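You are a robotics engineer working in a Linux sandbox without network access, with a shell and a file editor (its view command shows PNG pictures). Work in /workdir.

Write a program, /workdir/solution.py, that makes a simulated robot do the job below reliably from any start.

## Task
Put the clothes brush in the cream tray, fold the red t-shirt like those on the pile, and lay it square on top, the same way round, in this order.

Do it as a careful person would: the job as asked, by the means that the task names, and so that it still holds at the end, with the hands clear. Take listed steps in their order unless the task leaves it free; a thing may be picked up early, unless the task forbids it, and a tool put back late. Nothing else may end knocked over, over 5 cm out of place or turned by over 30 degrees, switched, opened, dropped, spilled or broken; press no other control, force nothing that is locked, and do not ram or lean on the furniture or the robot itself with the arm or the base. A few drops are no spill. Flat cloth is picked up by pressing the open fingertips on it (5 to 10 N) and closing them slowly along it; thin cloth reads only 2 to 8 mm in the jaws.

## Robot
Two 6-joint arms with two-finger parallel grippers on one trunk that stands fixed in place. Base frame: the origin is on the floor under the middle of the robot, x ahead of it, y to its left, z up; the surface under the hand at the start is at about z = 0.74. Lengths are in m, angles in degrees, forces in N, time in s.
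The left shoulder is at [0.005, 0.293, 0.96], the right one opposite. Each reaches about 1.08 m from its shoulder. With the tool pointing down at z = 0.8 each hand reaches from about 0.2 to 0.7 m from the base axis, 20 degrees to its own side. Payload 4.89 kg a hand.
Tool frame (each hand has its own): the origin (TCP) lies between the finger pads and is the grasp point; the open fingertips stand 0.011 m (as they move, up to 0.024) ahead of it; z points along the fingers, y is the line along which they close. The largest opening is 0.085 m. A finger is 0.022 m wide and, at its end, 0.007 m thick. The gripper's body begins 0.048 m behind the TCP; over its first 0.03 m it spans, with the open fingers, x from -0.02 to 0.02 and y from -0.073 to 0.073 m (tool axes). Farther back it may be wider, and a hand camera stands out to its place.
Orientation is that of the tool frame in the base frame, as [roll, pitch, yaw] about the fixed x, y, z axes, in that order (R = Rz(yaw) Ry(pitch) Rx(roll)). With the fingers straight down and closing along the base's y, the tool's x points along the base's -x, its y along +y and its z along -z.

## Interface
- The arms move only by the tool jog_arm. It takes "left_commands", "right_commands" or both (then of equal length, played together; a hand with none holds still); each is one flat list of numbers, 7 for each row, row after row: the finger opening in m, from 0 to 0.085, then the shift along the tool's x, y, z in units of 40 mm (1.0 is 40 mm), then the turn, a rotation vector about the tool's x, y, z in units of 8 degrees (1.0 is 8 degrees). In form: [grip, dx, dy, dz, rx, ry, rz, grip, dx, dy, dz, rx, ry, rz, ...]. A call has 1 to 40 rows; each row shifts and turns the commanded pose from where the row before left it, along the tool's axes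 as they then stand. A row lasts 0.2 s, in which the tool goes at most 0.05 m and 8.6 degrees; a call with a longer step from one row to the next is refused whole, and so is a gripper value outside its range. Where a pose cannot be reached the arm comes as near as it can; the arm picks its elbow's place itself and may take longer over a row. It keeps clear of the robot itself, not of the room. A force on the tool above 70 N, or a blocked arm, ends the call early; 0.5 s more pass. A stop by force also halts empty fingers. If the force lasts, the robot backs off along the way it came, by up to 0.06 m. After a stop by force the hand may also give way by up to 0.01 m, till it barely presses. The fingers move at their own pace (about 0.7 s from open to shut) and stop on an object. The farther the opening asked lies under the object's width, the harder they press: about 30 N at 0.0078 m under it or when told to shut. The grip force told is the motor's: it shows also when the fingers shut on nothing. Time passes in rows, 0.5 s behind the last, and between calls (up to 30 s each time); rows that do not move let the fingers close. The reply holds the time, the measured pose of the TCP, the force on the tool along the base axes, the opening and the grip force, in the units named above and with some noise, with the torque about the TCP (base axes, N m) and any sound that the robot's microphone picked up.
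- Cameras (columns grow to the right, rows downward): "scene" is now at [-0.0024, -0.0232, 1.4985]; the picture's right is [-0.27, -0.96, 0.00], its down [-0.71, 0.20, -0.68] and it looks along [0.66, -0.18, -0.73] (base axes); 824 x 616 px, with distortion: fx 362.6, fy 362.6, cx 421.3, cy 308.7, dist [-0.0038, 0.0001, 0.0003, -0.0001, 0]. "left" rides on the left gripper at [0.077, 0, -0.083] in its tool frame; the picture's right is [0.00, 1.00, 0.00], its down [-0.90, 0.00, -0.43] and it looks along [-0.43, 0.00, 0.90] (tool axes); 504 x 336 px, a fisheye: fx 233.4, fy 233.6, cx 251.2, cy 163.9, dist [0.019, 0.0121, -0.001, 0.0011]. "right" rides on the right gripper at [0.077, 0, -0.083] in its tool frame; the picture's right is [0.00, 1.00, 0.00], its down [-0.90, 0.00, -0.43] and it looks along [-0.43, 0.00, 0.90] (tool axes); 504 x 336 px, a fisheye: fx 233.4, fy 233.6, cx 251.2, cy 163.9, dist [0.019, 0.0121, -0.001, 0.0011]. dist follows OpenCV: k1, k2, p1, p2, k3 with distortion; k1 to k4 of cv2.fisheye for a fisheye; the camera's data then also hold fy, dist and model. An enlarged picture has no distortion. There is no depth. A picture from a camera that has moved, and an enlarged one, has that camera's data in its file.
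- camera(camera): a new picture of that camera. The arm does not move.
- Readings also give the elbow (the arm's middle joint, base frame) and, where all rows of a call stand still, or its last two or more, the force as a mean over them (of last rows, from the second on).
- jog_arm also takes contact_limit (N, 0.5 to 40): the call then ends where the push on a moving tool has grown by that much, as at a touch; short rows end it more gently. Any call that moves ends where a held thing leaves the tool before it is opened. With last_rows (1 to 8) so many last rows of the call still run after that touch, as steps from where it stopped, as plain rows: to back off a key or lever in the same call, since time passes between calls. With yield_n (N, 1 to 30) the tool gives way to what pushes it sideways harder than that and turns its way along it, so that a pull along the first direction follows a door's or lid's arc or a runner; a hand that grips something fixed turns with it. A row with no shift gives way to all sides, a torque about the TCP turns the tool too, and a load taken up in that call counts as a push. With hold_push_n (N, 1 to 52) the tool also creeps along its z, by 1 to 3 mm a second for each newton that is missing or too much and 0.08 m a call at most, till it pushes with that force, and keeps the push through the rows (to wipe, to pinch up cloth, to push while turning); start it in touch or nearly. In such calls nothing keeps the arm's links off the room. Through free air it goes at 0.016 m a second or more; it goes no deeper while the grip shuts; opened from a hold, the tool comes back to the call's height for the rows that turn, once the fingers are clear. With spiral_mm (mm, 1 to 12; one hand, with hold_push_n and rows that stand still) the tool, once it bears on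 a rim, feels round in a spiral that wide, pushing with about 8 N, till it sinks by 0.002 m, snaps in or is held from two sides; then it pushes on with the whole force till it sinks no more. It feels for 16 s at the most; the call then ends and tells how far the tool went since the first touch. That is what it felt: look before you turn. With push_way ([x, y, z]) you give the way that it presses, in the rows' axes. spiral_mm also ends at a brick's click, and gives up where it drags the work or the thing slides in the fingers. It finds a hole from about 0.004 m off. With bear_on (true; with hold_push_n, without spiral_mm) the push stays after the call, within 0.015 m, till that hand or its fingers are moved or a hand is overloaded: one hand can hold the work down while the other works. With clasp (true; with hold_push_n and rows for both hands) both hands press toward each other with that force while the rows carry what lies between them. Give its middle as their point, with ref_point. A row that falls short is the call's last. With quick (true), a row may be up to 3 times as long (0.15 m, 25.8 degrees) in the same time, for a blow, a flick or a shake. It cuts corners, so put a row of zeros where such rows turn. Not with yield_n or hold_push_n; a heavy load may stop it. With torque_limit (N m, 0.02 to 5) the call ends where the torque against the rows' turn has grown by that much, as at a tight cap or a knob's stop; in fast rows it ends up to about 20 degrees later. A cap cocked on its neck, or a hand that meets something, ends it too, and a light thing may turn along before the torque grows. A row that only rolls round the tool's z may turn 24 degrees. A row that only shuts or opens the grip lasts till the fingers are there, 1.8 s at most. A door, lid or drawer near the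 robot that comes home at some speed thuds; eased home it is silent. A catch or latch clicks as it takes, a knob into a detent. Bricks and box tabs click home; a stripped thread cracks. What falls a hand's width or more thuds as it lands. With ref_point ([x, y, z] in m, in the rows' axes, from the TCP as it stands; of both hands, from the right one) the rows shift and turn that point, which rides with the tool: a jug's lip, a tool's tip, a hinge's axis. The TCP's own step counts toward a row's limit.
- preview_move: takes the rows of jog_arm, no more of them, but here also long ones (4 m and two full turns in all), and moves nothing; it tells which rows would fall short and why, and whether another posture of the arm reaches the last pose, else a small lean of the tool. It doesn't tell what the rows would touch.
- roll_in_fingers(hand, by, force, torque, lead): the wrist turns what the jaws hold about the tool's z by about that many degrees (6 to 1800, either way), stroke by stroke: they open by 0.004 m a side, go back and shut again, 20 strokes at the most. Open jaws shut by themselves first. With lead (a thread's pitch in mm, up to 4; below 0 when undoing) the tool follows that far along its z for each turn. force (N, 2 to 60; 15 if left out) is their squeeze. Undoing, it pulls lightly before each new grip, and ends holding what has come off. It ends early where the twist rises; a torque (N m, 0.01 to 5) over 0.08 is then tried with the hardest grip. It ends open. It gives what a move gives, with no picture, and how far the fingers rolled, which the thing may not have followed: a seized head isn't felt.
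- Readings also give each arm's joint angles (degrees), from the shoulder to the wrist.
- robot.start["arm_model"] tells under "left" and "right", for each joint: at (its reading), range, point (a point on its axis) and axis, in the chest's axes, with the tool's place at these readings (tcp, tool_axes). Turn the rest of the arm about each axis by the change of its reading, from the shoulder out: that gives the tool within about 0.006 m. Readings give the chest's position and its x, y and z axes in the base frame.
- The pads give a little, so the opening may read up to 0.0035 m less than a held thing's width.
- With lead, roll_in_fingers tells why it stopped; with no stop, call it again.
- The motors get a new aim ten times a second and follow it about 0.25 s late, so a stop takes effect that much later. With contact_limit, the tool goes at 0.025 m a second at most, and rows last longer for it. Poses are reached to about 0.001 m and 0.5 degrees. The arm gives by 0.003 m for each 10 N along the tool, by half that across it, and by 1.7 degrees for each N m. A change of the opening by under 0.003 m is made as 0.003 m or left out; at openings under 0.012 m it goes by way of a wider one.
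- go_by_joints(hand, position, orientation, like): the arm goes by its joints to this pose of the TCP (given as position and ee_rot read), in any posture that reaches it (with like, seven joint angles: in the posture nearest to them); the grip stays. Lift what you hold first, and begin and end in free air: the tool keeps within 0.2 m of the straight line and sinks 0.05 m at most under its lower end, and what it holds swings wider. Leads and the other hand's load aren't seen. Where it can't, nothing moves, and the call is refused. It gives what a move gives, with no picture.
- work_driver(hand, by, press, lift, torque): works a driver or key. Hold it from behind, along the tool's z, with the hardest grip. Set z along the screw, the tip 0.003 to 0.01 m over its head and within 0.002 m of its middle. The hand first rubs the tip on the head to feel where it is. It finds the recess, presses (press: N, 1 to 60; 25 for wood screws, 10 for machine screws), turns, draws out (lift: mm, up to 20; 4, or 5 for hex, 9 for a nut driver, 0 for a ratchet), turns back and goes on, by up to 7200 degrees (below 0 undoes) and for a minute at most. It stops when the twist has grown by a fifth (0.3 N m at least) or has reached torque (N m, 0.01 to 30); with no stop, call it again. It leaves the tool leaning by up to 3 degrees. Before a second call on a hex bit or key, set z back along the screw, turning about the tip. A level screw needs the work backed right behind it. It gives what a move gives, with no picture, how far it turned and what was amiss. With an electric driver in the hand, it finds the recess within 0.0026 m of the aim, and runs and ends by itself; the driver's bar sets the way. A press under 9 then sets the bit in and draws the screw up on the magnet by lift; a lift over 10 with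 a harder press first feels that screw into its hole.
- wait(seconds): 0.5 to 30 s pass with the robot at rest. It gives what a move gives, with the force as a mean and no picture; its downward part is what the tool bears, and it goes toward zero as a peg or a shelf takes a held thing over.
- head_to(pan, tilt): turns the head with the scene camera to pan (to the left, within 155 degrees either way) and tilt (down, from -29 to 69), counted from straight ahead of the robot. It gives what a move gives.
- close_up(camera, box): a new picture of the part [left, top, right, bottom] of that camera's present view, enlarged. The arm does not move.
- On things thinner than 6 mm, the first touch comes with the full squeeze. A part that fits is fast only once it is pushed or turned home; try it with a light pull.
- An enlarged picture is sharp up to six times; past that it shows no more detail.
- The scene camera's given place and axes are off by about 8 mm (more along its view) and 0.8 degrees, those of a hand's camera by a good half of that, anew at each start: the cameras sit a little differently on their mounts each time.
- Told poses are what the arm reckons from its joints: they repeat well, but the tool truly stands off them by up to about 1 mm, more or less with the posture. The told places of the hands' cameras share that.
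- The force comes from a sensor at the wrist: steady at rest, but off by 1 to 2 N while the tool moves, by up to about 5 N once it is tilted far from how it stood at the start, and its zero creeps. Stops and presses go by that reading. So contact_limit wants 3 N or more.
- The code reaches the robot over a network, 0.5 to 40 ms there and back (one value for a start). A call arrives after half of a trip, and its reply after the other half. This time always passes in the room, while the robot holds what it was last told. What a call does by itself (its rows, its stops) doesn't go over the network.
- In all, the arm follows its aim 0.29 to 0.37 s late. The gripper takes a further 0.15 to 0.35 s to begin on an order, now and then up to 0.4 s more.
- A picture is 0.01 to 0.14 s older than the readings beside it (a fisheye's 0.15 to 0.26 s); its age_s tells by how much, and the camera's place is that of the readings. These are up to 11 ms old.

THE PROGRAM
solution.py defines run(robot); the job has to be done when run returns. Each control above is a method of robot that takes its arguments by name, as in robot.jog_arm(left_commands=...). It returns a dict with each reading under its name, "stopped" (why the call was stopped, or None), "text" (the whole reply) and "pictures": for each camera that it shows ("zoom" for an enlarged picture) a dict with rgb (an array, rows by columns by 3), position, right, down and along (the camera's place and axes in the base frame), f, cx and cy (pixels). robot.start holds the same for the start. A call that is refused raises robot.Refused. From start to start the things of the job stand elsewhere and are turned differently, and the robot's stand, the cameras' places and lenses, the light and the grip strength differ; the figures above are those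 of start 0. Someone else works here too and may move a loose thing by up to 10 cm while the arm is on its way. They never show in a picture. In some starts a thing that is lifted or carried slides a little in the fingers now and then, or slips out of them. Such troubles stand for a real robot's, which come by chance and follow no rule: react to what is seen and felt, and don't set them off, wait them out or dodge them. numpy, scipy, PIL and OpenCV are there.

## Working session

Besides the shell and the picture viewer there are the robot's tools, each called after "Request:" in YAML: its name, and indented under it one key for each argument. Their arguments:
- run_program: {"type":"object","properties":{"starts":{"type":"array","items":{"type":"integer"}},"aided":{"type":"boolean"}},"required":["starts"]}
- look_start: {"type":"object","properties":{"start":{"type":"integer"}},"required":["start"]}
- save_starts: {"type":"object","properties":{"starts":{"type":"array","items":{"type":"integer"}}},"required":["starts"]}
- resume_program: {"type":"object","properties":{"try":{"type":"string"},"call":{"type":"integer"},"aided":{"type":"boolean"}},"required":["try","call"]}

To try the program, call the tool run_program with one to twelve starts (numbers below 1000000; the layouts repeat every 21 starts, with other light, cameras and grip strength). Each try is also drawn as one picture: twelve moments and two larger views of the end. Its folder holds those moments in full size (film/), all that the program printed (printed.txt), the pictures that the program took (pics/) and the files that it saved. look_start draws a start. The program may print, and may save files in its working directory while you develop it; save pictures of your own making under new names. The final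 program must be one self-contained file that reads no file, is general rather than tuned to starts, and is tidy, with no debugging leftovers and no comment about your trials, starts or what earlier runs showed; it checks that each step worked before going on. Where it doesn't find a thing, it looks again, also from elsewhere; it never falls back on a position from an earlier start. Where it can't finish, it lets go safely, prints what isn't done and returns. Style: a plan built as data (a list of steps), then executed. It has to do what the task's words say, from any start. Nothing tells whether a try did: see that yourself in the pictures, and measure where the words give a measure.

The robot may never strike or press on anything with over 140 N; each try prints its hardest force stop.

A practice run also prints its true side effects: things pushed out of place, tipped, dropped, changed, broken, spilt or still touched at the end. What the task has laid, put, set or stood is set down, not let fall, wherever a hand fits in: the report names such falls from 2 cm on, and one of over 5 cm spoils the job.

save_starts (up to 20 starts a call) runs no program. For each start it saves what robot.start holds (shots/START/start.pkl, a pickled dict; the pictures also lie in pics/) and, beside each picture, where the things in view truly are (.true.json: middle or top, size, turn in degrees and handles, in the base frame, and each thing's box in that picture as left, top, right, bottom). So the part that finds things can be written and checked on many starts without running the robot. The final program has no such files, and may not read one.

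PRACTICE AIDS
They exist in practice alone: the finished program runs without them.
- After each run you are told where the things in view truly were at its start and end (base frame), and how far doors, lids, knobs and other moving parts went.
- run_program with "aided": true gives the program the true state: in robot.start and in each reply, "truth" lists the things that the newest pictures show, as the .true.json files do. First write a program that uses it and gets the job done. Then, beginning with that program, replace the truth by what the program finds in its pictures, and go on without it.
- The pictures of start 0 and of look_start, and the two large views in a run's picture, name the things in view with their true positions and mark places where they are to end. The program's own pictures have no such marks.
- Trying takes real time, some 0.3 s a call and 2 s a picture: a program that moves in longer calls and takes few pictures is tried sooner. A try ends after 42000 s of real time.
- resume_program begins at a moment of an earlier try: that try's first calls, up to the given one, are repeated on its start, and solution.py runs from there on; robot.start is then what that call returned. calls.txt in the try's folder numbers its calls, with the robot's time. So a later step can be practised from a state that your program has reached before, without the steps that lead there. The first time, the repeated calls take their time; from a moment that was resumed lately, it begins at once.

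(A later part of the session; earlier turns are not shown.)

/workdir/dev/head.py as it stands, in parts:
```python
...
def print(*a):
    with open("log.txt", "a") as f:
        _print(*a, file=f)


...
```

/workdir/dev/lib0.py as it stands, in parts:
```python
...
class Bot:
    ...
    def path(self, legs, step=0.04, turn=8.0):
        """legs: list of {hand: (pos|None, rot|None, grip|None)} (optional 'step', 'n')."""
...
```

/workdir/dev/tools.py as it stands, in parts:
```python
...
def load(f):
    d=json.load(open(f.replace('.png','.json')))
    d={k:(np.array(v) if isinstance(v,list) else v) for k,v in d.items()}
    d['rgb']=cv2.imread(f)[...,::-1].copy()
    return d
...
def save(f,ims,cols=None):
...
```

```bash
cd /workdir && mkdir -p data/021 && for s in 8 0 2 1 19 13; do mkdir -p data/021/$s; cp -r runs/021_start$s/pics runs/021_start$s/log.txt runs/021_start$s/calls.txt data/021/$s/; done; du -sh data; grep -v "box (" runs/021_start2/log.txt | cut -c1-330; ls runs/021_start2/pics | grep png | tr '\n' ' '
```

```text
378M	data
passes 2
== look_round 0.0
   tip 0.87 [0.46  0.292 0.799] 0.0025 -0.002
   tip 0.86 [ 0.464 -0.061  0.801] -0.007 -0.0025
   tip 0.88 [0.881 0.385 0.797] 0.008 0.0025
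   tip 0.83 [ 0.73  -0.58   0.795] -0.016 0.0055
mount [0.0017, 0.009, 0.0057, -0.0009, 0.0012, -0.0117] 4 1.0
== stow_brush 19.8
   astray 0.0
brush left 0.042 Pose(pos=array([0.582, 0.549, 0.772]), yaw=-6.782187282604777, tilt=array([20.07, -2.29]), grip=array(0.02)) stopped in row 7 (left hand): the force on the tool changed 
== open_out 42.1
   site 11 Frame(origin=array([0.519, 0.141]), yaw=-66.75)
hang 0.492 t 61.1 real 254 | l [0.5, 0.42, 1.14] y-0 t[0.0, -0.0] F[-0.1, 0.2, -0.1] o0.0563 g0.0 | r [0.631, -0.117, 1.042] y51 t[-0.0, 0.0] F[-0.3, 0.1, -0.9] o0.0045 g39.3
     truth [[0.529, -0.114, 0.742], [0.646, -0.208, 0.845], [0.609, -0.028, 0.742], [0.441, 0.16, 0.743], [0.651, 0.033, 0.741]] 0.22 1.068 
pinch {'left': (-26, 0, 'z 0.0010', 5.9, 0.0048, 9.1)} 67.2
   site 2 Frame(origin=array([0.553, 0.167]), yaw=53.25)
hang 0.800 t 79.1 real 460 | l [0.721, 0.392, 1.35] y-27 t[16.0, 24.0] F[-0.2, -1.7, 0.6] o0.0045 g7.5 | r [0.63, -0.116, 1.235] y51 t[-0.0, -0.0] F[-0.7, 0.0, -0.1] o0.07 g0.0
     truth [[0.754, 0.443, 0.781], [0.548, 0.123, 0.75], [0.684, 0.318, 0.741], [0.716, 0.408, 1.328], [0.76, 0.432, 0.959]] 0.15 1.341 
pinch {'right': (44, 0, 'z -0.0007', 6.2, 0.0036, 12.6)} 87.7
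   site 23 Frame(origin=array([0.547, 0.122]), yaw=1.625)
taut 0.750 T 1.1 96.3
diag hold t 96.3 real 656 | l [0.486, 0.494, 1.28] y2 t[0.0, 0.0] F[0.0, -1.1, -0.9] o0.0045 g7.7 | r [0.512, -0.255, 1.278] y2 t[-0.0, 0.0] F[-0.2, 1.1, -0.7] o0.0036 g12.8
     truth [[0.482, 0.039, 0.974], [0.492, -0.254, 1.258], [0.535, -0.034, 0.803], [0.472, 0.495, 1.256], [0.502, 0.317, 0.925]] 0.14 1.273 
diag laid t 107.2 real 767 | l [0.579, 0.421, 1.139] y0 t[0.0, -0.0] F[-0.1, 0.5, -0.2] o0.0403 g0.0 | r [0.809, -0.289, 1.021] y10 t[0.0, 0.0] F[0.2, 0.2, -0.6] o0.0403 g0.0
     truth [[0.754, 0.033, 0.759], [1.029, -0.238, 0.763], [0.61, -0.046, 0.742], [0.991, 0.494, 0.754], [0.709, 0.317, 0.742]] 0.63 0.778 
   fit 0.022 shift -0.051 [0.523 0.337] [ 0.068 -0.228] [[0.11022629018751375, 0.34602782922716496], [0.4239999362048106, -0.04987509110579604]] seen [0.025 0.125 0.402 0.401 0.391 0.379 0.358 0.299 0.261 0.114]
sleeves {'left': (array([0.94 , 0.464]), -69.5249518039043), 'right': (array([0.637, 0.074]), -4.883715034743744)}
== lay_flat 107.2
   site 16 Frame(origin=array([0.412, 0.123]), yaw=-3.375)
pinch {'left': (-70, 10, 'z -0.0003', 5.3, 0.0039, 11.0), 'right': (-5, 0, 'z -0.0000', 4.7, 0.0045, 11.2)} 114.7
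taut 0.496 T 2.3 121.3
sleeve hold t 121.3 real 901 | l [0.324, 0.376, 1.394] y-3 t[0.0, 0.0] F[-0.7, -2.2, -0.8] o0.0039 g10.5 | r [0.298, -0.12, 1.395] y-3 t[-0.0, 0.0] F[0.0, 2.4, -0.2] o0.0039 g9.3
     truth [[0.342, 0.304, 0.805], [0.335, -0.12, 0.819], [0.282, -0.105, 1.275], [0.278, 0.391, 1.296], [0.265, 0.122, 1.33]] 0.13 1.387 
flat laid t 133.0 real 1039 | l [0.572, 0.331, 1.14] y-10 t[0.0, -0.0] F[0.3, 0.4, 0.1] o0.0395 g0.0 | r [0.775, -0.16, 1.019] y20 t[0.0, 0.0] F[0.1, 0.0, -0.8] o0.04 g0.0
     truth [[0.492, 0.307, 0.744], [0.477, -0.155, 0.742], [0.928, -0.135, 0.763], [0.955, 0.359, 0.764], [0.949, 0.082, 0.746]] 0.78 0.782 
   squared Frame(origin=array([0.483, 0.088]), yaw=-2.929375145048725) edge [ 0.002  0.    -0.002 -0.004 -0.001  0.002  0.001  0.     0.001 -0.003] sides [[0.223, 0.226, 0.229, 0.234, 0.23700000000000002, 0.242], [0.23900000000000002, 0.23800000000000002, 0.233, 0.231, 0.225, 0.222]]
print 198 [[0.41168648473897995, 0.4223799438196524, 0.4636730136415833], [-0.024626853019948314, 0.025767533680686447, 0.05398028688887364]]
== fold_in_half 133.0
   site 35 Frame(origin=array([0.44 , 0.105]), yaw=6.625)
pinch {'left': (-93, 0, 'z 0.0003', 6.5, 0.0039, 11.8), 'right': (87, 0, 'z -0.0009', 5.6, 0.0039, 10.2)} 140.6
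half hold w 0.418 T 0.4 t 143.7 real 1128 | l [0.853, 0.364, 1.16] y-83 t[16.0, -0.0] F[-0.3, -0.7, -1.0] o0.0036 g11.6 | r [0.9, -0.052, 1.16] y97 t[40.0, 8.0] F[2.4, 0.5, 0.0] o0.0039 g9.9
     truth [[0.815, 0.35, 0.824], [0.876, -0.064, 0.829], [0.965, -0.047, 0.92], [0.831, 0.386, 0.911], [0.909, 0.155, 0.804]] 0.11 1.155 
halved t 153.8 real 1220 | l [0.421, 0.42, 1.02] y0 t[-0.0, -0.0] F[0.2, 0.3, -0.3] o0.0297 g0.0 | r [0.371, -0.239, 1.021] y30 t[-0.0, -0.0] F[-0.3, 0.5, -1.0] o0.03 g0.1
     truth [[0.676, 0.363, 0.742], [0.735, -0.058, 0.741], [0.72, -0.078, 0.771], [0.583, 0.361, 0.741], [0.791, 0.161, 0.742]] 0.48 0.775 
   squared Frame(origin=array([0.451, 0.099]), yaw=9.344505461272506) edge [ 0.01   0.001  0.    -0.001  0.     0.     0.001  0.001  0.     0.001] sides [[0.23600000000000002, 0.23600000000000002, 0.23600000000000002], [0.23800000000000002, 0.23500000000000001, 0.23600000000000002]]
print 646 [[0.10173148317310735, 0.15911014480130514, 0.18015789293174567], [-0.060437725578122756, 0.007263901717279234, 0.07825703309235751]]
top [0.289 0.302 0.314 0.323 0.335 0.355 0.345 0.341 0.339 0.341 0.346 0.355
 0.34  0.329 0.321 0.314 0.307]
== draw_pile_near 153.8
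== fold_onto_pile 155.8
drawn t 155.8 real 1224 | l [0.421, 0.42, 1.02] y0 t[-0.0, -0.0] F[-0.3, 0.2, 0.0] o0.0297 g0.0 | r [0.549, -0.242, 1.14] y20 t[-0.0, -0.0] F[-1.0, -0.1, -0.1] o0.03 g0.0
     truth [[0.676, 0.363, 0.742], [0.735, -0.058, 0.741], [0.72, -0.078, 0.771], [0.583, 0.361, 0.741], [0.791, 0.161, 0.742]] 0.48 0.775 
pinch {'left': (9, 10, 'z 0.0016', 6.8, 0.0059, 22.3), 'right': (9, 20, 'z 0.0011', 5.3, 0.0045, 39.4)} 164.6
side hold w 0.266 T -0.9 t 169.1 real 1390 | l [0.486, 0.038, 1.331] y9 t[10.0, 2.0] F[0.4, -0.5, -0.9] o0.0053 g40.3 | r [0.753, 0.077, 1.329] y9 t[28.0, 35.0] F[1.9, 2.1, -0.5] o0.0039 g39.7
     truth [[0.742, 0.104, 1.24], [0.692, 0.131, 0.92], [0.68, 0.052, 0.827], [0.651, 0.107, 1.131], [0.802, 0.096, 1.185]] 0.09 1.329 
turn t 174.6 real 1487 | l [0.495, -0.477, 1.111] y-7 t[14.0, -55.0] F[0.7, -1.5, -2.0] o0.0048 g39.9 | r [0.759, -0.506, 1.109] y-7 t[16.0, -32.0] F[0.6, -1.6, -1.1] o0.0039 g40.4
     truth [[0.104, -0.14, 0.277], [0.059, -0.003, 0.061], [0.008, 0.067, 0.04], [0.019, -0.117, 0.168], [0.157, -0.154, 0.22]] 0.18 1.112 [[-0.009, 0.089], [-0.174, -0.116], [-0.158, -0.18], [0.171, -0.178]]
laid t 179.7 real 1586 | l [0.529, -0.194, 0.816] y-7 t[4.0, -59.0] F[0.0, -1.1, -1.4] o0.0045 g40.1 | r [0.794, -0.227, 0.814] y-7 t[14.0, -52.0] F[0.5, -3.2, -1.0] o0.0039 g40.1
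     truth [[0.111, 0.057, 0.041], [0.058, 0.007, 0.046], [0.007, 0.067, 0.04], [0.029, -0.046, 0.052], [0.161, -0.007, 0.041]] 0.27 0.84 [[0.146, 0.131], [-0.167, 0.139], [-0.174, -0.125], [0.139, -0.139]]
== top_view 181.9
true pile Frame(origin=array([ 0.656, -0.353]), yaw=-6.0) mine Frame(origin=array([ 0.656, -0.354]), yaw=-6.75)
end t 187.8 real 1626 | l [0.649, 0.081, 1.018] y-30 t[-0.0, -0.0] F[-0.2, 0.6, 0.5] o0.0244 g0.0 | r [0.572, -0.33, 1.141] y10 t[-0.0, -0.0] F[0.0, -0.2, -0.6] o0.0851 g0.0
     truth [[0.112, 0.052, 0.041], [0.059, 0.005, 0.047], [0.008, 0.066, 0.04], [0.029, -0.047, 0.051], [0.16, -0.01, 0.041]] 0.28 0.839 [[0.149, 0.133], [-0.167, 0.135], [-0.176, -0.124], [0.138, -0.141]]
== push_pile_back 187.8
== top_view 187.8
true pile Frame(origin=array([ 0.656, -0.353]), yaw=-6.0) mine Frame(origin=array([ 0.666, -0.361]), yaw=-7.25)
end t 191.6 real 1634 | l [0.648, 0.08, 1.019] y-30 t[-0.0, -0.0] F[-0.2, 0.5, 0.4] o0.0244 g0.2 | r [0.581, -0.42, 1.14] y0 t[-0.0, 0.0] F[0.5, -0.3, 0.0] o0.0851 g0.1
     truth [[0.112, 0.052, 0.041], [0.059, 0.005, 0.047], [0.008, 0.066, 0.04], [0.029, -0.047, 0.051], [0.16, -0.01, 0.041]] 0.28 0.839 [[0.149, 0.133], [-0.167, 0.135], [-0.176, -0.124], [0.138, -0.141]]
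000_left.png 000_right.png 000_scene.png 001_scene.png 003_scene.png 005_zoom.png 006_zoom.png 007_zoom.png 010_zoom.png 011_zoom.png 015_zoom.png 016_zoom.png 020_zoom.png 022_zoom.png 023_zoom.png 024_zoom.png 026_zoom.png 029_left.png 033_zoom.png 039_zoom.png 040_zoom.png 042_zoom.png 049_zoom.png 052_scene.png 053_zoom.png 063_zoom.png 066_scene.png 067_zoom.png 078_scene.png 085_zoom.png 086_scene.png 095_scene.png 101_zoom.png 102_scene.png 109_scene.png 114_zoom.png 115_scene.png 117_zoom.png 118_zoom.png 119_scene.png 126_scene.png 128_scene.png 130_scene.png 133_zoom.png 135_zoom.png 136_scene.png 137_scene.png 138_zoom.png 140_zoom.png 142_zoom.png 143_scene.png 144_scene.png 
```

View /workdir/runs/021_start2/film.png

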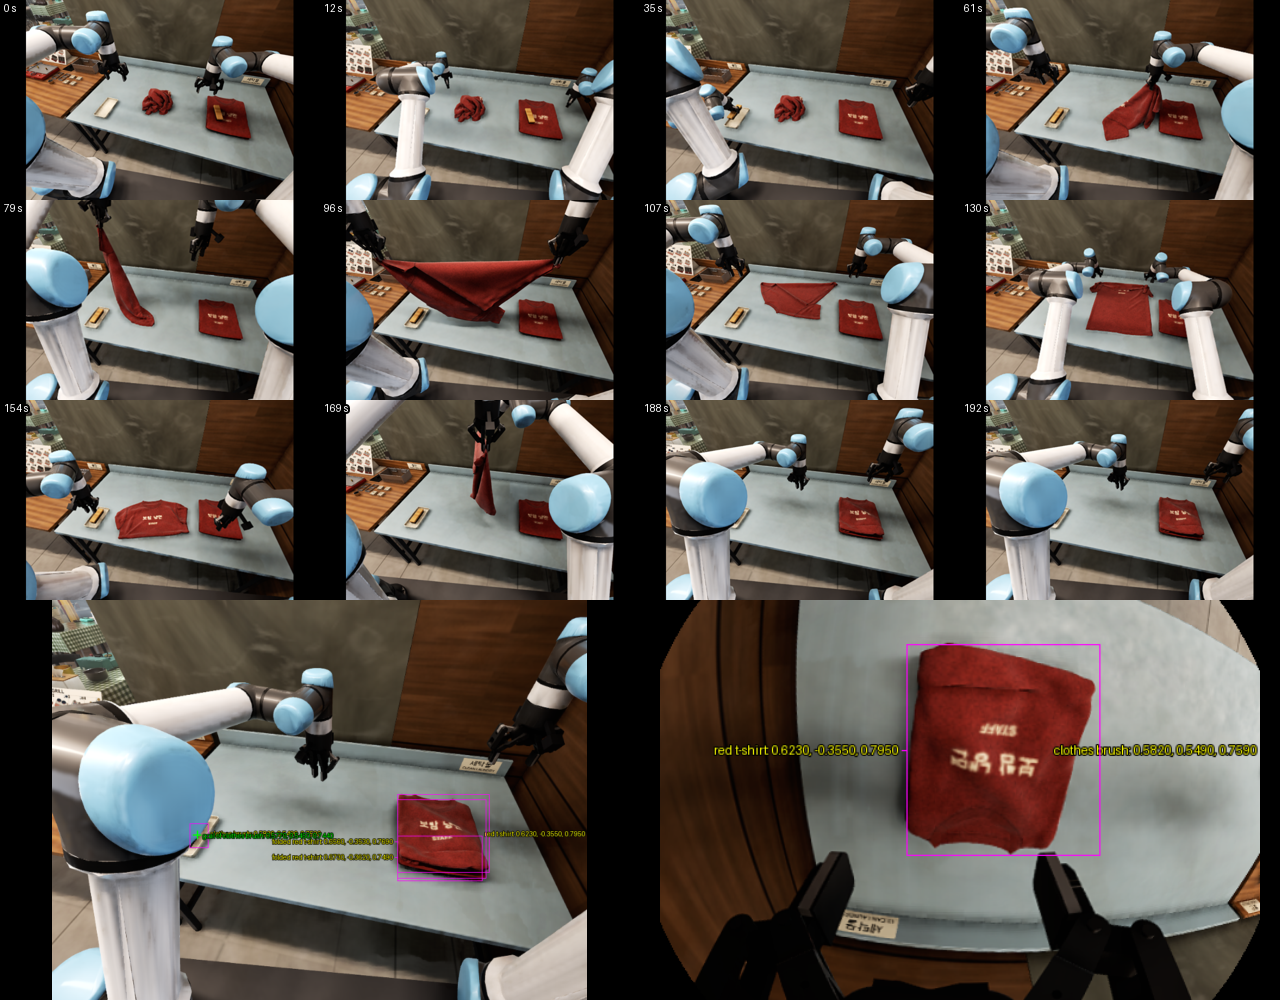

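```bash
cd /workdir && cat dev/mont.py | head -20; cat dev/tools.py; for s in 1 19 0; do echo; echo $s; ls runs/021_start$s/pics | grep png | grep -v scene | tr '\n' ' ' | sed 's/_zoom.png//g'; done
```

```text
import sys
from PIL import Image, ImageDraw
out, cols, w = sys.argv[1], int(sys.argv[2]), int(sys.argv[3])
ims=[Image.open(f).convert('RGB') for f in sys.argv[4:]]
ims=[i.resize((w,int(i.height*w/i.width)),Image.LANCZOS) for i in ims]
h=max(i.height for i in ims)
W=Image.new('RGB',(cols*w,h*((len(ims)+cols-1)//cols)))
for k,(i,f) in enumerate(zip(ims,sys.argv[4:])):
    W.paste(i,((k%cols)*w,(k//cols)*h))
    ImageDraw.Draw(W).text(((k%cols)*w+3,(k//cols)*h+2),'/'.join(f.split('/')[-3:])[-45:].replace('runs/','').replace('.png','').replace('.jpg',''),fill=(255,255,0))
W.save(out)
import sys, json, pickle, glob
import numpy as np, cv2
sys.path.insert(0,'/workdir/dev')
from lib0 import project, plan_view, red
def load(f):
    d=json.load(open(f.replace('.png','.json')))
    d={k:(np.array(v) if isinstance(v,list) else v) for k,v in d.items()}
    d['rgb']=cv2.imread(f)[...,::-1].copy()
    return d
def gridview(f,z,x0,x1,y0,y1,res=0.001,grid=0.1):
    v=plan_view(load(f),z,x0,x1,y0,y1,res)
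    o=v.copy()
    for x in np.arange(np.ceil(x0/grid)*grid,x1,grid):
        r=int((x1-x)/res); cv2.line(o,(0,r),(o.shape[1],r),(255,255,0),1); cv2.putText(v,'%.1f'%x,(2,r),0,0.4,(0,0,0),1)
    for y in np.arange(np.ceil(y0/grid)*grid,y1,grid):
        c=int((y1-y)/res); cv2.line(o,(c,0),(c,o.shape[0]),(255,255,0),1); cv2.putText(v,'%.1f'%y,(c,12),0,0.4,(0,0,0),1)
    return cv2.addWeighted(v,0.7,o,0.3,0)
def save(f,ims,cols=None):
    if isinstance(ims,list):
        cols=cols or len(ims)
        h=max(i.shape[0] for i in ims); w=max(i.shape[1] for i in ims)
        W=np.zeros((h*((len(ims)+cols-1)//cols),w*cols,3),np.uint8)
        for k,i in enumerate(ims): W[(k//cols)*h:(k//cols)*h+i.shape[0],(k%cols)*w:(k%cols)*w+i.shape[1]]=i
        ims=W
    cv2.imwrite(f,ims[...,::-1])

1
000_left.png 000_right.png 005 006 007 010 011 015 016 020 022 023 024 026 029_right.png 040 042 045 047_left.png 051 058 059 060 065 069 081 084 096 099 115 130 142 145 149 151 166 168 171 175 178 180 
19
000_left.png 000_right.png 005 006 007 009 010 014 016 020 022 023 024 027 029_right.png 035 037 039 042 044 046 054 055 058 064 067 077 081 091 095 111 126 138 141 145 146 161 163 167 170 172 175 
0
000_left.png 000_right.png 005 007 009 012 013 017 018 024 028 030 033 037 039_right.png 049 053 056 060 062_right.png 071 073 078 080_left.png 084 086 089 091 093 096 105 107 111 113_left.png 117 119 121 124 126 128 138 140 144 146_left.png 152 154 156 158 160 163 169 170 175 180 183 194 198 207 210 224 238 248 251 256 257 271 273 276 280 284 287 
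```

```bash
cd /workdir && cat > dev/lg.sh <<'E'
#!/bin/bash
# short log: dev/lg.sh run start [from-step]
sed -n "/== ${3:-look_round}/,\$p" /workdir/runs/$1_start$2/log.txt | grep -v "box (" | grep -v "   tip " | sed -E 's/([0-9]\.[0-9]{4})[0-9]+/\1/g; s/Frame\(origin=array//g; s/ real [0-9]+//; s/, /,/g; s/ y-?[0-9]+ t\[[^]]*\]//g' | cut -c1-${W:-260}
E
chmod +x dev/lg.sh; dev/lg.sh 021 1 open_out; echo; dev/lg.sh 021 19 open_out
```

```text
== open_out 63.5
   site 16 ([0.655,0.076]),yaw=-62.5)
hang 0.536 t 80.8 | l [0.415,0.481,1.14] F[-0.5,0.1,0.1] o0.0561 g0.0 | r [0.784,-0.17,1.085] F[-0.3,0.7,-0.3] o0.005 g38.8
     truth [[0.762,-0.255,0.751],[0.812,-0.21,0.884],[0.784,-0.161,0.741],[0.591,0.072,0.741],[0.791,-0.073,0.743]] 0.2 1.109 
pinch {'left': (-28,0,'z 0.0010',4.6,0.0043,17.3)} 88.0
   site 10 ([0.655,0.076]),yaw=57.5)
hang 0.740 t 102.0 | l [0.804,0.311,1.289] F[0.5,-0.7,-1.8] o0.0036 g38.7 | r [0.73,-0.302,1.141] F[-0.4,0.3,0.2] o0.0709 g0.0
     truth [[0.786,0.229,0.759],[0.647,-0.04,0.749],[0.773,0.197,0.741],[0.803,0.324,1.262],[0.819,0.346,0.922]] 0.17 1.284 
pinch {'right': (56,0,'z 0.0001',6.6,0.0033,5.5)} 110.0
   site 16 ([0.655,0.076]),yaw=-62.5)
hang 0.744 t 124.1 | l [0.74,0.42,1.141] F[0.1,0.0,-0.3] o0.0709 g0.2 | r [0.784,-0.17,1.293] F[-1.0,-1.2,0.0] o0.0033 g5.5
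     truth [[0.8,-0.254,0.875],[0.771,-0.177,1.254],[0.819,-0.181,0.741],[0.713,0.224,0.743],[0.616,0.018,0.747]] 0.21 1.285 
pinch {'left': (-54,0,'z -0.0002',6.4,0.004,38.8)} 130.7
   site 99 ([0.563,0.035]),yaw=3.75)
taut 0.769 T 2.1 139.3
diag hold t 139.3 | l [0.487,0.416,1.279] F[0.1,-2.0,-1.0] o0.0036 g38.9 | r [0.539,-0.351,1.279] F[-0.1,2.1,-1.2] o0.0036 g6.0
     truth [[0.493,-0.043,0.983],[0.514,-0.339,1.248],[0.548,-0.085,0.81],[0.471,0.416,1.254],[0.525,0.265,0.94]] 0.16 1.276 
diag laid t 149.4 | l [0.729,0.538,1.02] F[0.4,0.4,-0.5] o0.0396 g0.0 | r [0.82,-0.421,1.02] F[0.1,0.0,-0.4] o0.0403 g0.0
     truth [[0.771,-0.019,0.749],[1.032,-0.309,0.749],[0.635,-0.079,0.743],[1.002,0.437,0.755],[0.742,0.282,0.747]] 0.62 0.776 
   fit 0.019 shift -0.063 [0.55  0.316] [ 0.045 -0.229] [[0.0778,0.3610],[0.4178,-0.0126]] seen [0.025 0.116 0.176 0.396 0.381 0.363 0.332 0.313 0.235 0.1  ]
sleeves {'left': (array([0.987,0.411]),-69.2047),'right': (array([0.67 ,0.028]),-9.1777)}
== lay_flat 149.4
   site 49 ([0.534,0.066]),yaw=-1.25)
pinch {'left': (-59,30,'z 0.0009',7.0,0.0053,18.9),'right': (-9,0,'z 0.0001',6.0,0.004,9.7)} 157.9
taut 0.509 T 2.8 165.5
sleeve hold t 165.5 | l [0.439,0.324,1.393] F[-0.2,-2.7,-1.1] o0.004 g39.1 | r [0.429,-0.186,1.394] F[0.0,2.8,-0.8] o0.004 g10.2
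     truth [[0.451,0.264,0.815],[0.491,-0.182,0.816],[0.379,-0.186,1.291],[0.423,0.33,1.366],[0.376,0.062,1.324]] 0.15 1.391 
flat laid t 177.1 | l [0.739,0.42,1.019] F[0.4,-0.5,-0.5] o0.0399 g0.0 | r [0.808,-0.288,1.022] F[0.7,0.0,0.0] o0.0399 g0.0
     truth [[0.584,0.279,0.743],[0.562,-0.189,0.742],[1.004,-0.207,0.766],[1.104,0.301,0.775],[1.012,0.047,0.748]] 0.76 0.78 
   squared ([0.566,0.058]),yaw=-4.5297) edge [ 0.004  0.003  0.001  0.    -0.001  0.     0.     0.    -0.001  0.001] sides [[0.227,0.232,0.234,0.2360,0.2350,0.2370],[0.246,0.241,0.2380,0.232,0.228,0.223]]
print 140 [[0.4059,0.4148,0.4228],[-0.0075,0.0227,0.0523]]
== fold_in_half 177.1
   site 102 ([0.534,0.066]),yaw=-1.25)
pinch {'left': (-95,0,'z 0.0000',5.1,0.0036,39.3),'right': (85,0,'z 0.0000',4.4,0.004,9.6)} 184.1
half hold w 0.414 T -0.3 t 187.2 | l [0.981,0.264,1.159] F[1.0,-1.1,-2.9] o0.0036 g39.1 | r [0.969,-0.15,1.159] F[-1.0,-1.6,-1.8] o0.004 g8.7
     truth [[0.956,0.276,0.837],[0.963,-0.177,0.843],[0.984,-0.205,0.913],[0.996,0.29,0.908],[1.017,0.06,0.798]] 0.12 1.154 
halved t 197.1 | l [0.493,0.343,1.02] F[0.0,0.2,-0.3] o0.0297 g0.2 | r [0.475,-0.27,1.02] F[0.1,0.5,-0.3] o0.03 g0.1
     truth [[0.802,0.288,0.742],[0.789,-0.16,0.742],[0.757,-0.192,0.741],[0.795,0.3,0.747],[0.904,0.075,0.742]] 0.48 0.774 
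   squared ([0.55 ,0.067]),yaw=0.1820) edge [ 0.003 -0.001 -0.004 -0.002  0.001  0.001  0.    -0.002 -0.001  0.004] sides [[0.2380,0.2350,0.232],[0.234,0.234,0.2350]]
print 606 [[0.1119,0.1693,0.1893],[-0.0620,0.0105,0.0778]]
top [0.296 0.305 0.321 0.336 0.349 0.372 0.352 0.348 0.348 0.348 0.353 0.369
 0.349 0.339 0.327 0.317 0.312]
== draw_pile_near 197.1
push right 0.089 88.0 15.0 cost 19
== fold_onto_pile 209.1
drawn t 210.5 | l [0.5,0.42,1.019] F[-0.1,0.2,-0.6] o0.0297 g0.0 | r [0.572,-0.511,1.02] F[0.2,0.0,-0.3] o0.07 g0.1
     truth [[0.802,0.288,0.742],[0.785,-0.149,0.741],[0.751,-0.146,0.741],[0.795,0.3,0.747],[0.904,0.075,0.742]] 0.46 0.782 
pinch {'left': (0,40,'z 0.0030',8.0,0.0059,11.4),'right': (10,40,'z 0.0016',5.8,0.004,38.6)} 219.7
side hold w 0.271 T 1.3 t 224.0 | l [0.564,0.002,1.33] F[1.3,-0.3,-2.2] o0.0043 g38.3 | r [0.834,-0.003,1.329] F[-1.3,-3.7,0.2] o0.0036 g39.4
     truth [[0.833,0.029,1.253],[0.811,0.044,0.905],[0.774,-0.001,0.826],[0.759,0.036,1.14],[0.892,0.013,1.187]] 0.08 1.328 
turn t 228.6 | l [0.611,-0.458,1.108] F[-0.6,0.6,-0.5] o0.0043 g38.5 | r [0.884,-0.443,1.107] F[-1.0,0.3,-2.2] o0.0036 g39.0
     truth [[0.113,-0.136,0.285],[0.068,-0.006,0.063],[0.023,0.068,0.041],[0.03,-0.124,0.175],[0.161,-0.16,0.222]] 0.18 1.112 [[0.003,0.086],[-0.179,-0.146],[-0.161,-0.183],[0.178,-0.175]]
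laid t 233.3 | l [0.599,-0.177,0.814] F[0.0,-1.3,0.7] o0.0043 g38.3 | r [0.868,-0.164,0.814] F[0.1,1.3,-2.8] o0.0036 g38.7
     truth [[0.1,0.062,0.041],[0.063,0.013,0.051],[0.023,0.069,0.04],[0.031,-0.021,0.051],[0.161,-0.001,0.041]] 0.28 0.837 [[0.142,0.132],[-0.173,0.128],[-0.171,-0.123],[0.15,-0.136]]
== top_view 235.4
true pile ([ 0.761,-0.302]),yaw=1.0) mine ([ 0.76,-0.31]),yaw=3.0)
end t 241.3 | l [0.717,0.04,1.021] F[-0.1,0.3,-0.2] o0.0257 g0.1 | r [0.651,-0.317,1.139] F[0.1,0.2,0.2] o0.0851 g0.0
     truth [[0.096,0.055,0.041],[0.062,0.007,0.051],[0.02,0.062,0.04],[0.031,-0.03,0.05],[0.16,-0.006,0.041]] 0.28 0.833 [[0.148,0.114],[-0.172,0.126],[-0.168,-0.138],[0.154,-0.14]]
== push_pile_back 241.3
push right -0.089 89.0 30.0 cost 4
== top_view 253.4
true pile ([ 0.756,-0.396]),yaw=-2.0) mine ([ 0.768,-0.403]),yaw=-4.5)
end t 257.8 | l [0.624,0.214,1.02] F[-0.1,0.3,-0.1] o0.0251 g0.1 | r [0.651,-0.315,1.14] F[0.1,0.1,0.5] o0.0851 g0.2
     truth [[0.095,0.057,0.041],[0.061,0.008,0.051],[0.019,0.062,0.04],[0.031,-0.028,0.05],[0.16,-0.004,0.041]] 0.28 0.832 [[0.146,0.116],[-0.174,0.125],[-0.167,-0.14],[0.155,-0.138]]

== open_out 61.1
   site 7 ([0.549,0.026]),yaw=-63.5)
hang 0.548 t 82.0 | l [0.493,0.344,1.14] F[0.1,0.7,0.0] o0.0 g18.9 | r [0.675,-0.222,1.097] F[-0.1,0.0,0.1] o0.0065 g9.5
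     truth [[0.629,-0.312,0.748],[0.707,-0.227,0.868],[0.646,-0.171,0.742],[0.471,-0.037,0.741],[0.713,-0.055,0.744]] 0.18 1.097 
pinch {'left': (-75,0,'z 0.0010',8.9,0.0065,9.8)} 88.1
   site 4 ([0.6  ,0.128]),yaw=56.5)
hang 0.704 t 102.0 | l [0.755,0.361,1.255] F[-1.0,0.6,-0.5] o0.0042 g22.5 | r [0.675,-0.222,1.234] F[0.3,-0.4,0.5] o0.0703 g0.0
     truth [[0.658,0.243,0.742],[0.628,0.018,0.742],[0.663,0.293,0.741],[0.697,0.336,1.147],[0.713,0.418,1.028]] 0.16 1.25 
pinch {'right': (92,0,'z 0.0010',6.0,0.0065,17.1)} 108.7
   site 7 ([0.549,0.026]),yaw=-63.5)
hang 0.676 t 122.1 | l [0.754,0.361,1.234] F[-0.5,0.7,0.5] o0.0707 g0.1 | r [0.674,-0.225,1.227] F[0.3,0.8,-0.3] o0.0053 g14.5
     truth [[0.618,-0.177,0.857],[0.66,-0.214,1.179],[0.683,-0.064,0.758],[0.701,0.088,0.745],[0.571,-0.013,0.761]] 0.2 1.223 
pinch {'left': (-101,0,'z -0.0002',4.4,0.0046,4.8)} 128.9
   site 20 ([0.536,0.072]),yaw=-1.75)
taut 0.701 T 2.8 136.9
diag hold t 136.9 | l [0.5,0.424,1.28] F[-0.6,-2.8,-0.5] o0.0042 g22.5 | r [0.476,-0.277,1.28] F[0.4,2.7,-0.1] o0.0053 g14.3
     truth [[0.481,-0.034,1.002],[0.47,-0.26,1.232],[0.492,-0.062,0.79],[0.482,0.423,1.266],[0.505,0.274,0.949]] 0.12 1.279 
diag laid t 147.8 | l [0.66,0.42,1.021] F[-0.3,0.6,-1.0] o0.0395 g0.1 | r [0.808,-0.288,1.02] F[0.5,0.0,0.5] o0.0399 g0.1
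     truth [[0.782,-0.043,0.759],[0.991,-0.263,0.756],[0.577,-0.079,0.743],[1.015,0.403,0.756],[0.738,0.262,0.742]] 0.63 0.788 
   fit 0.026 shift -0.041 [ 0.538 -0.334] [0.091 0.228] [[-0.4080,-0.0601],[-0.0965,0.3150]] seen [0.016 0.152 0.416 0.41  0.39  0.369 0.336 0.294 0.236 0.105]
sleeves {'left': (array([0.951,0.362]),-84.8666),'right': (array([0.621,0.014]),-18.4240)}
== lay_flat 147.8
   site 5 ([0.368,0.022]),yaw=-1.75)
pinch {'left': (-85,0,'z 0.0001',4.6,0.0034,22.7),'right': (-18,0,'z -0.0003',6.3,0.0042,22.8)} 156.0
taut 0.488 T 3.2 162.7
sleeve hold t 162.7 | l [0.278,0.269,1.398] F[0.0,-2.8,-1.4] o0.0034 g23.2 | r [0.262,-0.218,1.395] F[0.7,3.5,-0.2] o0.0034 g22.5
     truth [[0.305,0.224,0.811],[0.296,-0.182,0.823],[0.241,-0.229,1.295],[0.263,0.324,1.271],[0.23,0.049,1.332]] 0.13 1.391 
flat laid t 173.9 | l [0.572,0.33,1.02] F[-0.7,0.6,0.2] o0.0407 g0.0 | r [0.652,-0.314,1.022] F[0.2,0.0,0.3] o0.0395 g0.1
     truth [[0.453,0.25,0.742],[0.448,-0.184,0.742],[0.914,-0.29,0.759],[0.899,0.292,0.744],[0.902,0.029,0.746]] 0.76 0.779 
   squared ([0.437,0.033]),yaw=-3.4047) edge [ 0.009  0.004  0.    -0.001  0.    -0.001 -0.001  0.     0.002  0.   ] sides [[0.221,0.225,0.228,0.23,0.233,0.2350],[0.234,0.231,0.232,0.226,0.223,0.217]]
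print 173 [[0.4206,0.4295,0.4389],[-0.0073,0.0246,0.0529]]
== fold_in_half 173.9
   site 24 ([0.474,0.031]),yaw=-1.75)
pinch {'left': (-93,0,'z 0.0000',5.8,0.0034,23.0),'right': (87,0,'z 0.0000',4.8,0.0046,7.3)} 181.9
half hold w 0.406 T -0.1 t 184.9 | l [0.92,0.22,1.16] F[-0.8,0.3,-0.2] o0.0034 g22.8 | r [0.908,-0.185,1.16] F[1.2,0.1,-1.4] o0.0042 g6.6
     truth [[0.885,0.229,0.841],[0.888,-0.201,0.839],[0.921,-0.235,0.903],[0.948,0.248,0.907],[0.958,0.025,0.794]] 0.13 1.155 
halved t 194.7 | l [0.492,0.343,1.02] F[0.4,0.3,0.1] o0.0304 g0.0 | r [0.398,-0.297,1.02] F[0.3,0.2,0.2] o0.0304 g0.0
     truth [[0.709,0.226,0.742],[0.705,-0.187,0.742],[0.666,-0.221,0.741],[0.71,0.272,0.741],[0.843,0.031,0.742]] 0.48 0.777 
   squared ([0.489,0.032]),yaw=-1.0102) edge [ 0.    -0.002 -0.001  0.001  0.001  0.002  0.001 -0.002 -0.001  0.   ] sides [[0.23,0.227,0.225],[0.227,0.226,0.228]]
print 639 [[0.1150,0.1723,0.1985],[-0.0648,-0.0020,0.0690]]
top [0.295 0.308 0.324 0.336 0.35  0.366 0.351 0.346 0.347 0.349 0.354 0.363
 0.345 0.334 0.323 0.312 0.305]
== draw_pile_near 194.7
push right 0.059 86.0 30.0 cost 4
== fold_onto_pile 205.7
drawn t 205.7 | l [0.492,0.343,1.02] F[0.4,0.7,-0.1] o0.0304 g0.0 | r [0.419,-0.42,1.14] F[0.7,0.2,0.5] o0.0703 g0.1
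     truth [[0.709,0.226,0.742],[0.705,-0.187,0.742],[0.666,-0.221,0.741],[0.71,0.272,0.741],[0.843,0.031,0.742]] 0.48 0.777 
pinch {'left': (-1,10,'z 0.0021',7.1,0.0072,10.7),'right': (-1,20,'z 0.0010',5.1,0.0042,22.8)} 214.8
side hold w 0.273 T -0.8 t 220.0 | l [0.515,-0.045,1.329] F[-0.5,0.3,-0.8] o0.0065 g9.7 | r [0.787,-0.048,1.329] F[1.0,-0.9,-1.4] o0.0042 g22.8
     truth [[0.754,-0.027,1.223],[0.681,0.067,0.941],[0.721,-0.06,0.834],[0.694,-0.017,1.129],[0.834,-0.051,1.199]] 0.12 1.33 
turn t 224.9 | l [0.45,-0.525,1.109] F[0.0,0.6,-2.9] o0.0061 g8.1 | r [0.726,-0.54,1.11] F[0.7,0.3,-0.2] o0.0042 g22.8
     truth [[0.087,-0.144,0.263],[0.006,0.021,0.065],[0.02,0.065,0.047],[0.028,-0.129,0.165],[0.161,-0.143,0.237]] 0.18 1.111 [[0.001,0.082],[-0.18,-0.108],[-0.168,-0.182],[0.181,-0.158]]
laid t 230.4 | l [0.466,-0.244,0.815] F[-0.6,-0.1,-2.0] o0.0061 g7.9 | r [0.74,-0.261,0.813] F[0.5,0.6,-0.1] o0.0042 g23.2
     truth [[0.09,0.041,0.045],[-0.023,-0.009,0.052],[0.023,0.067,0.04],[0.036,-0.049,0.051],[0.163,0.006,0.041]] 0.29 0.843 [[0.15,0.135],[-0.172,0.132],[-0.174,-0.132],[0.151,-0.129]]
== top_view 233.5
true pile ([ 0.609,-0.39 ]),yaw=-1.0) mine ([ 0.609,-0.394]),yaw=-3.0)
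end t 239.7 | l [0.65,0.079,1.019] F[-0.3,0.5,-0.1] o0.0247 g0.0 | r [0.549,-0.243,1.139] F[0.4,0.1,0.5] o0.0847 g0.0
     truth [[0.091,0.033,0.044],[-0.023,-0.013,0.052],[0.026,0.062,0.04],[0.035,-0.055,0.051],[0.164,-0.004,0.041]] 0.29 0.842 [[0.158,0.125],[-0.166,0.14],[-0.178,-0.13],[0.145,-0.139]]
== push_pile_back 239.7
push right -0.053 85.0 30.0 cost 3
== top_view 249.5
true pile ([ 0.598,-0.444]),yaw=-4.0) mine ([ 0.604,-0.449]),yaw=-9.0)
end t 253.3 | l [0.65,0.079,1.019] F[0.0,0.9,0.4] o0.0247 g0.1 | r [0.493,-0.344,1.139] F[0.7,-0.4,0.5] o0.0847 g0.0
     truth [[0.091,0.031,0.044],[-0.023,-0.014,0.051],[0.025,0.062,0.04],[0.035,-0.056,0.051],[0.164,-0.005,0.041]] 0.3 0.841 [[0.157,0.124],[-0.168,0.139],[-0.178,-0.132],[0.145,-0.14]]
```

```bash
cd /workdir/data/021 && python3 ../../dev/mont.py /tmp/m.png 4 380 2/pics/133_zoom.png 1/pics/166_zoom.png 19/pics/161_zoom.png 0/pics/271_zoom.png 2/pics/135_zoom.png 1/pics/168_zoom.png 19/pics/163_zoom.png 0/pics/273_zoom.png; python3 -c "
import json;print(json.load(open('/workdir/shots/2/pics/000_scene.true.json')))" | cut -c1-2500
```

```text
{'time_s': 0.0, 'things': [{'name': 'clothes brush', 'centre': [0.623, -0.282, 0.794], 'size': [0.042, 0.13, 0.03], 'yaw': -85.0, 'tilt': 0, 'foot_top_z': [0.779, 0.809], 'box': [576, 323, 608, 373]}, {'name': 'staff tray', 'top': [0.577, 0.545, 0.744], 'size': [0.094, 0.184], 'yaw': -97.0}, {'name': 'red t-shirt', 'centre': [0.687, 0.154, 0.781], 'corners': [[0.738, 0.262, 0.751], [0.565, 0.235, 0.753], [0.64, 0.05, 0.769], [0.821, 0.111, 0.742]], 'top_z': 0.881, 'own_corners': [[0.569, 0.235, 0.742], [0.692, 0.172, 0.741], [0.582, 0.105, 0.743], [0.643, 0.25, 0.741]], 'lies_open': 0.13, 'neck': [0.818, 0.104, 0.749], 'box': [358, 272, 453, 354]}, {'name': 'folded red t-shirt',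 'centre': [0.656, -0.353, 0.769], 'size': [0.286, 0.372, 0.02], 'yaw': -96.0, 'tilt': 0, 'foot_top_z': [0.76, 0.779], 'box': [556, 294, 693, 426]}, {'name': 'folded red t-shirt', 'centre': [0.673, -0.362, 0.749], 'size': [0.286, 0.372, 0.02], 'yaw': -99.0, 'tilt': 0, 'foot_top_z': [0.736, 0.762], 'box': [553, 356, 687, 431]}, {'name': 'cream tray', 'centre': [0.577, 0.545, 0.751], 'size': [0.1, 0.19, 0.022], 'yaw': -97.0, 'tilt': 0, 'foot_top_z': [0.74, 0.762], 'box': [208, 300, 285, 366]}]}
```

View /tmp/m.png

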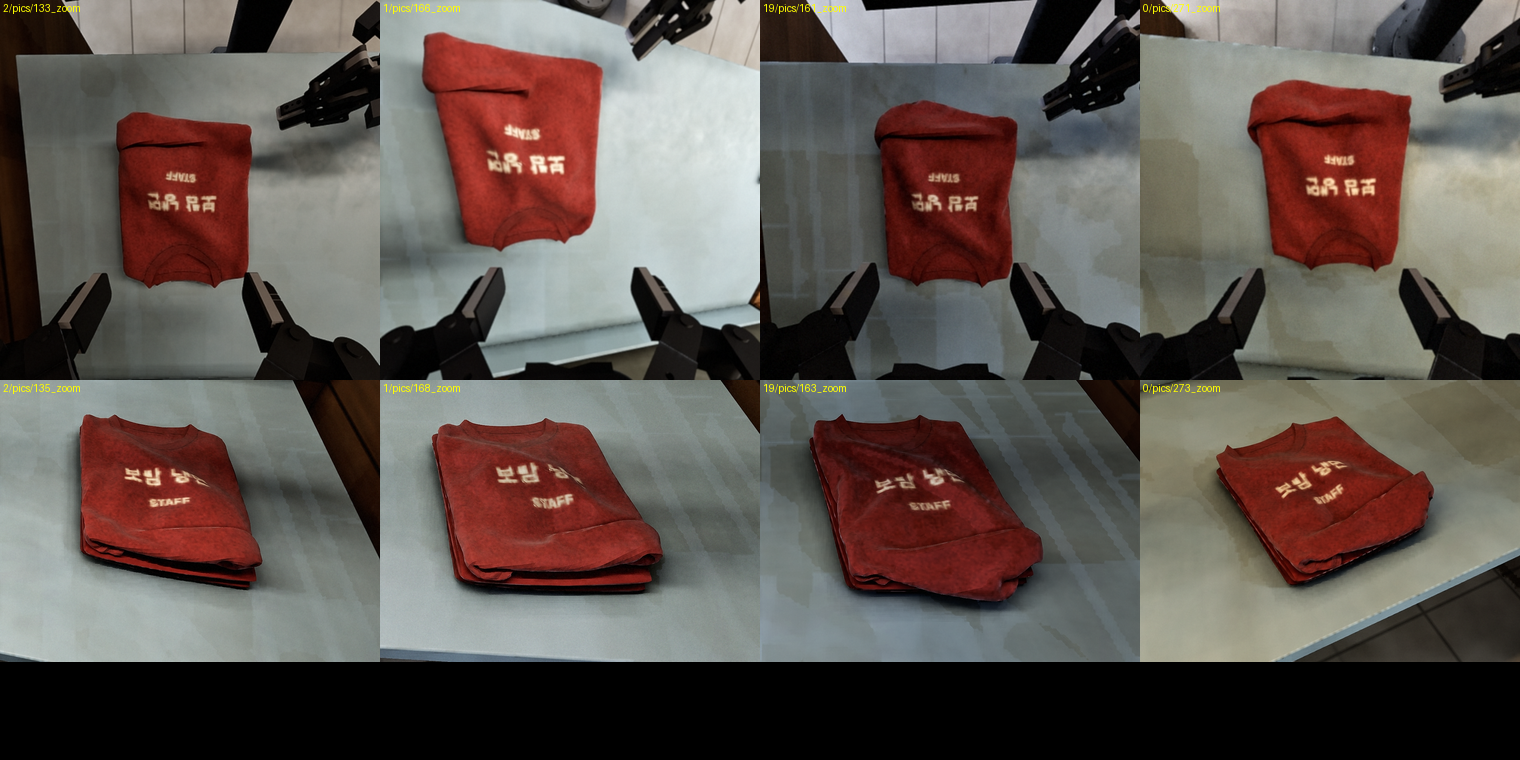

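```bash
cd /workdir/data/021 && cat > /workdir/dev/crop.py <<'E'
"""crop.py out cols width files: each picture is cropped round its red pixels (largest blobs)"""
import sys, cv2, numpy as np
sys.path.insert(0,'/workdir/dev')
from scipy import ndimage
out, cols, w = sys.argv[1], int(sys.argv[2]), int(sys.argv[3]); ims=[]
for f in sys.argv[4:]:
    im=cv2.imread(f); b,g,r=np.moveaxis(np.log(cv2.GaussianBlur(im.astype(np.float32),(0,0),1)+4),2,0)
    m=ndimage.binary_opening((r-g-1.2*np.maximum(g-b,0)>0.5)&(r>np.log(30)),iterations=3); m[:,:100]&=im.shape[1]!=824
    l,n=ndimage.label(m); s=np.bincount(l.ravel()); s[0]=0; m=np.isin(l,np.nonzero(s>0.3*s.max())[0])
    ys,xs=np.nonzero(m); c=np.array([xs.min()+xs.max(),ys.min()+ys.max()])/2; h=max(np.ptp(xs)*0.75,np.ptp(ys))/2*1.15
    k=w*0.75/2/h; o=cv2.warpAffine(cv2.GaussianBlur(im,(0,0),max(0.01,0.35/k-0.2)),np.array([[k,0,w/2-k*c[0]],[0,k,w*0.375-k*c[1]]]),(w,int(w*0.75)),flags=cv2.INTER_CUBIC)
    o=(255*(o/255.)**0.75).astype(np.uint8)
    cv2.putText(o,f.replace('/pics/',':').replace('.png','').split('/')[-1][-22:],(2,11),0,0.4,(0,255,255),1); ims.append(o[...,::-1])
import tools; tools.save(out,ims,cols)
E
python3 /workdir/dev/crop.py /tmp/m.png 3 480 2/pics/101_zoom.png 2/pics/118_zoom.png 2/pics/126_scene.png 2/pics/128_scene.png 2/pics/130_scene.png 19/pics/156_scene.png; ls 19/pics | grep "1[45].*png" | tr '\n' ' '
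```

```text
014_zoom.png 141_zoom.png 145_zoom.png 146_zoom.png 147_scene.png 154_scene.png 156_scene.png 158_scene.png 
```

View /tmp/m.png

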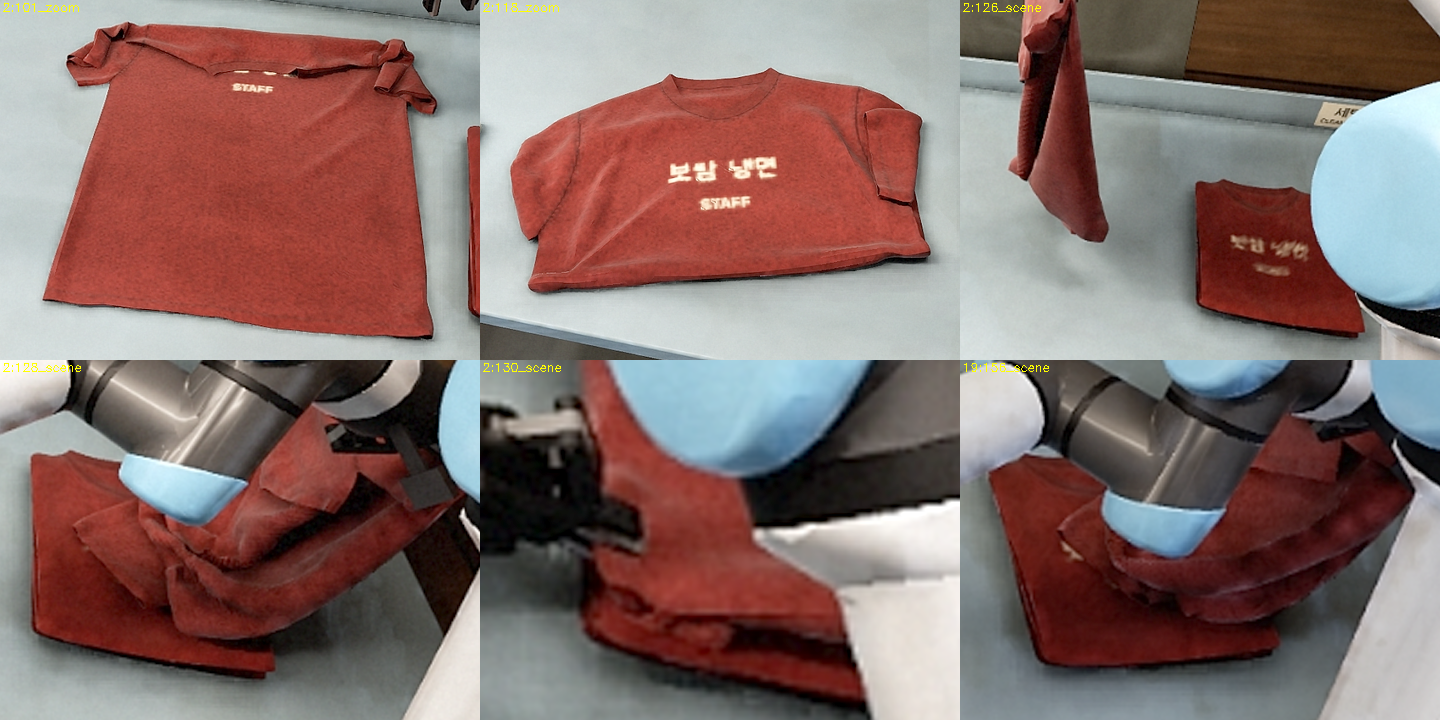

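```bash
cd /workdir/data/021 && ls 19/pics | grep "1[23].*png" | tr '\n' ' '; ls 1/pics | grep "1[3456].*png" | tr '\n' ' '; python3 /workdir/dev/crop.py /tmp/m.png 3 480 2/pics/109_scene.png 19/pics/138_zoom.png 1/pics/142_zoom.png 19/pics/154_scene.png 1/pics/159_scene.png 1/pics/151_zoom.png
```

```text
112_scene.png 120_scene.png 126_zoom.png 127_scene.png 133_scene.png 138_zoom.png 139_scene.png 015_zoom.png 016_zoom.png 115_zoom.png 116_scene.png 130_zoom.png 131_scene.png 137_scene.png 142_zoom.png 143_scene.png 145_zoom.png 149_zoom.png 151_zoom.png 152_scene.png 159_scene.png 161_scene.png 163_scene.png 166_zoom.png 168_zoom.png 169_scene.png 
```

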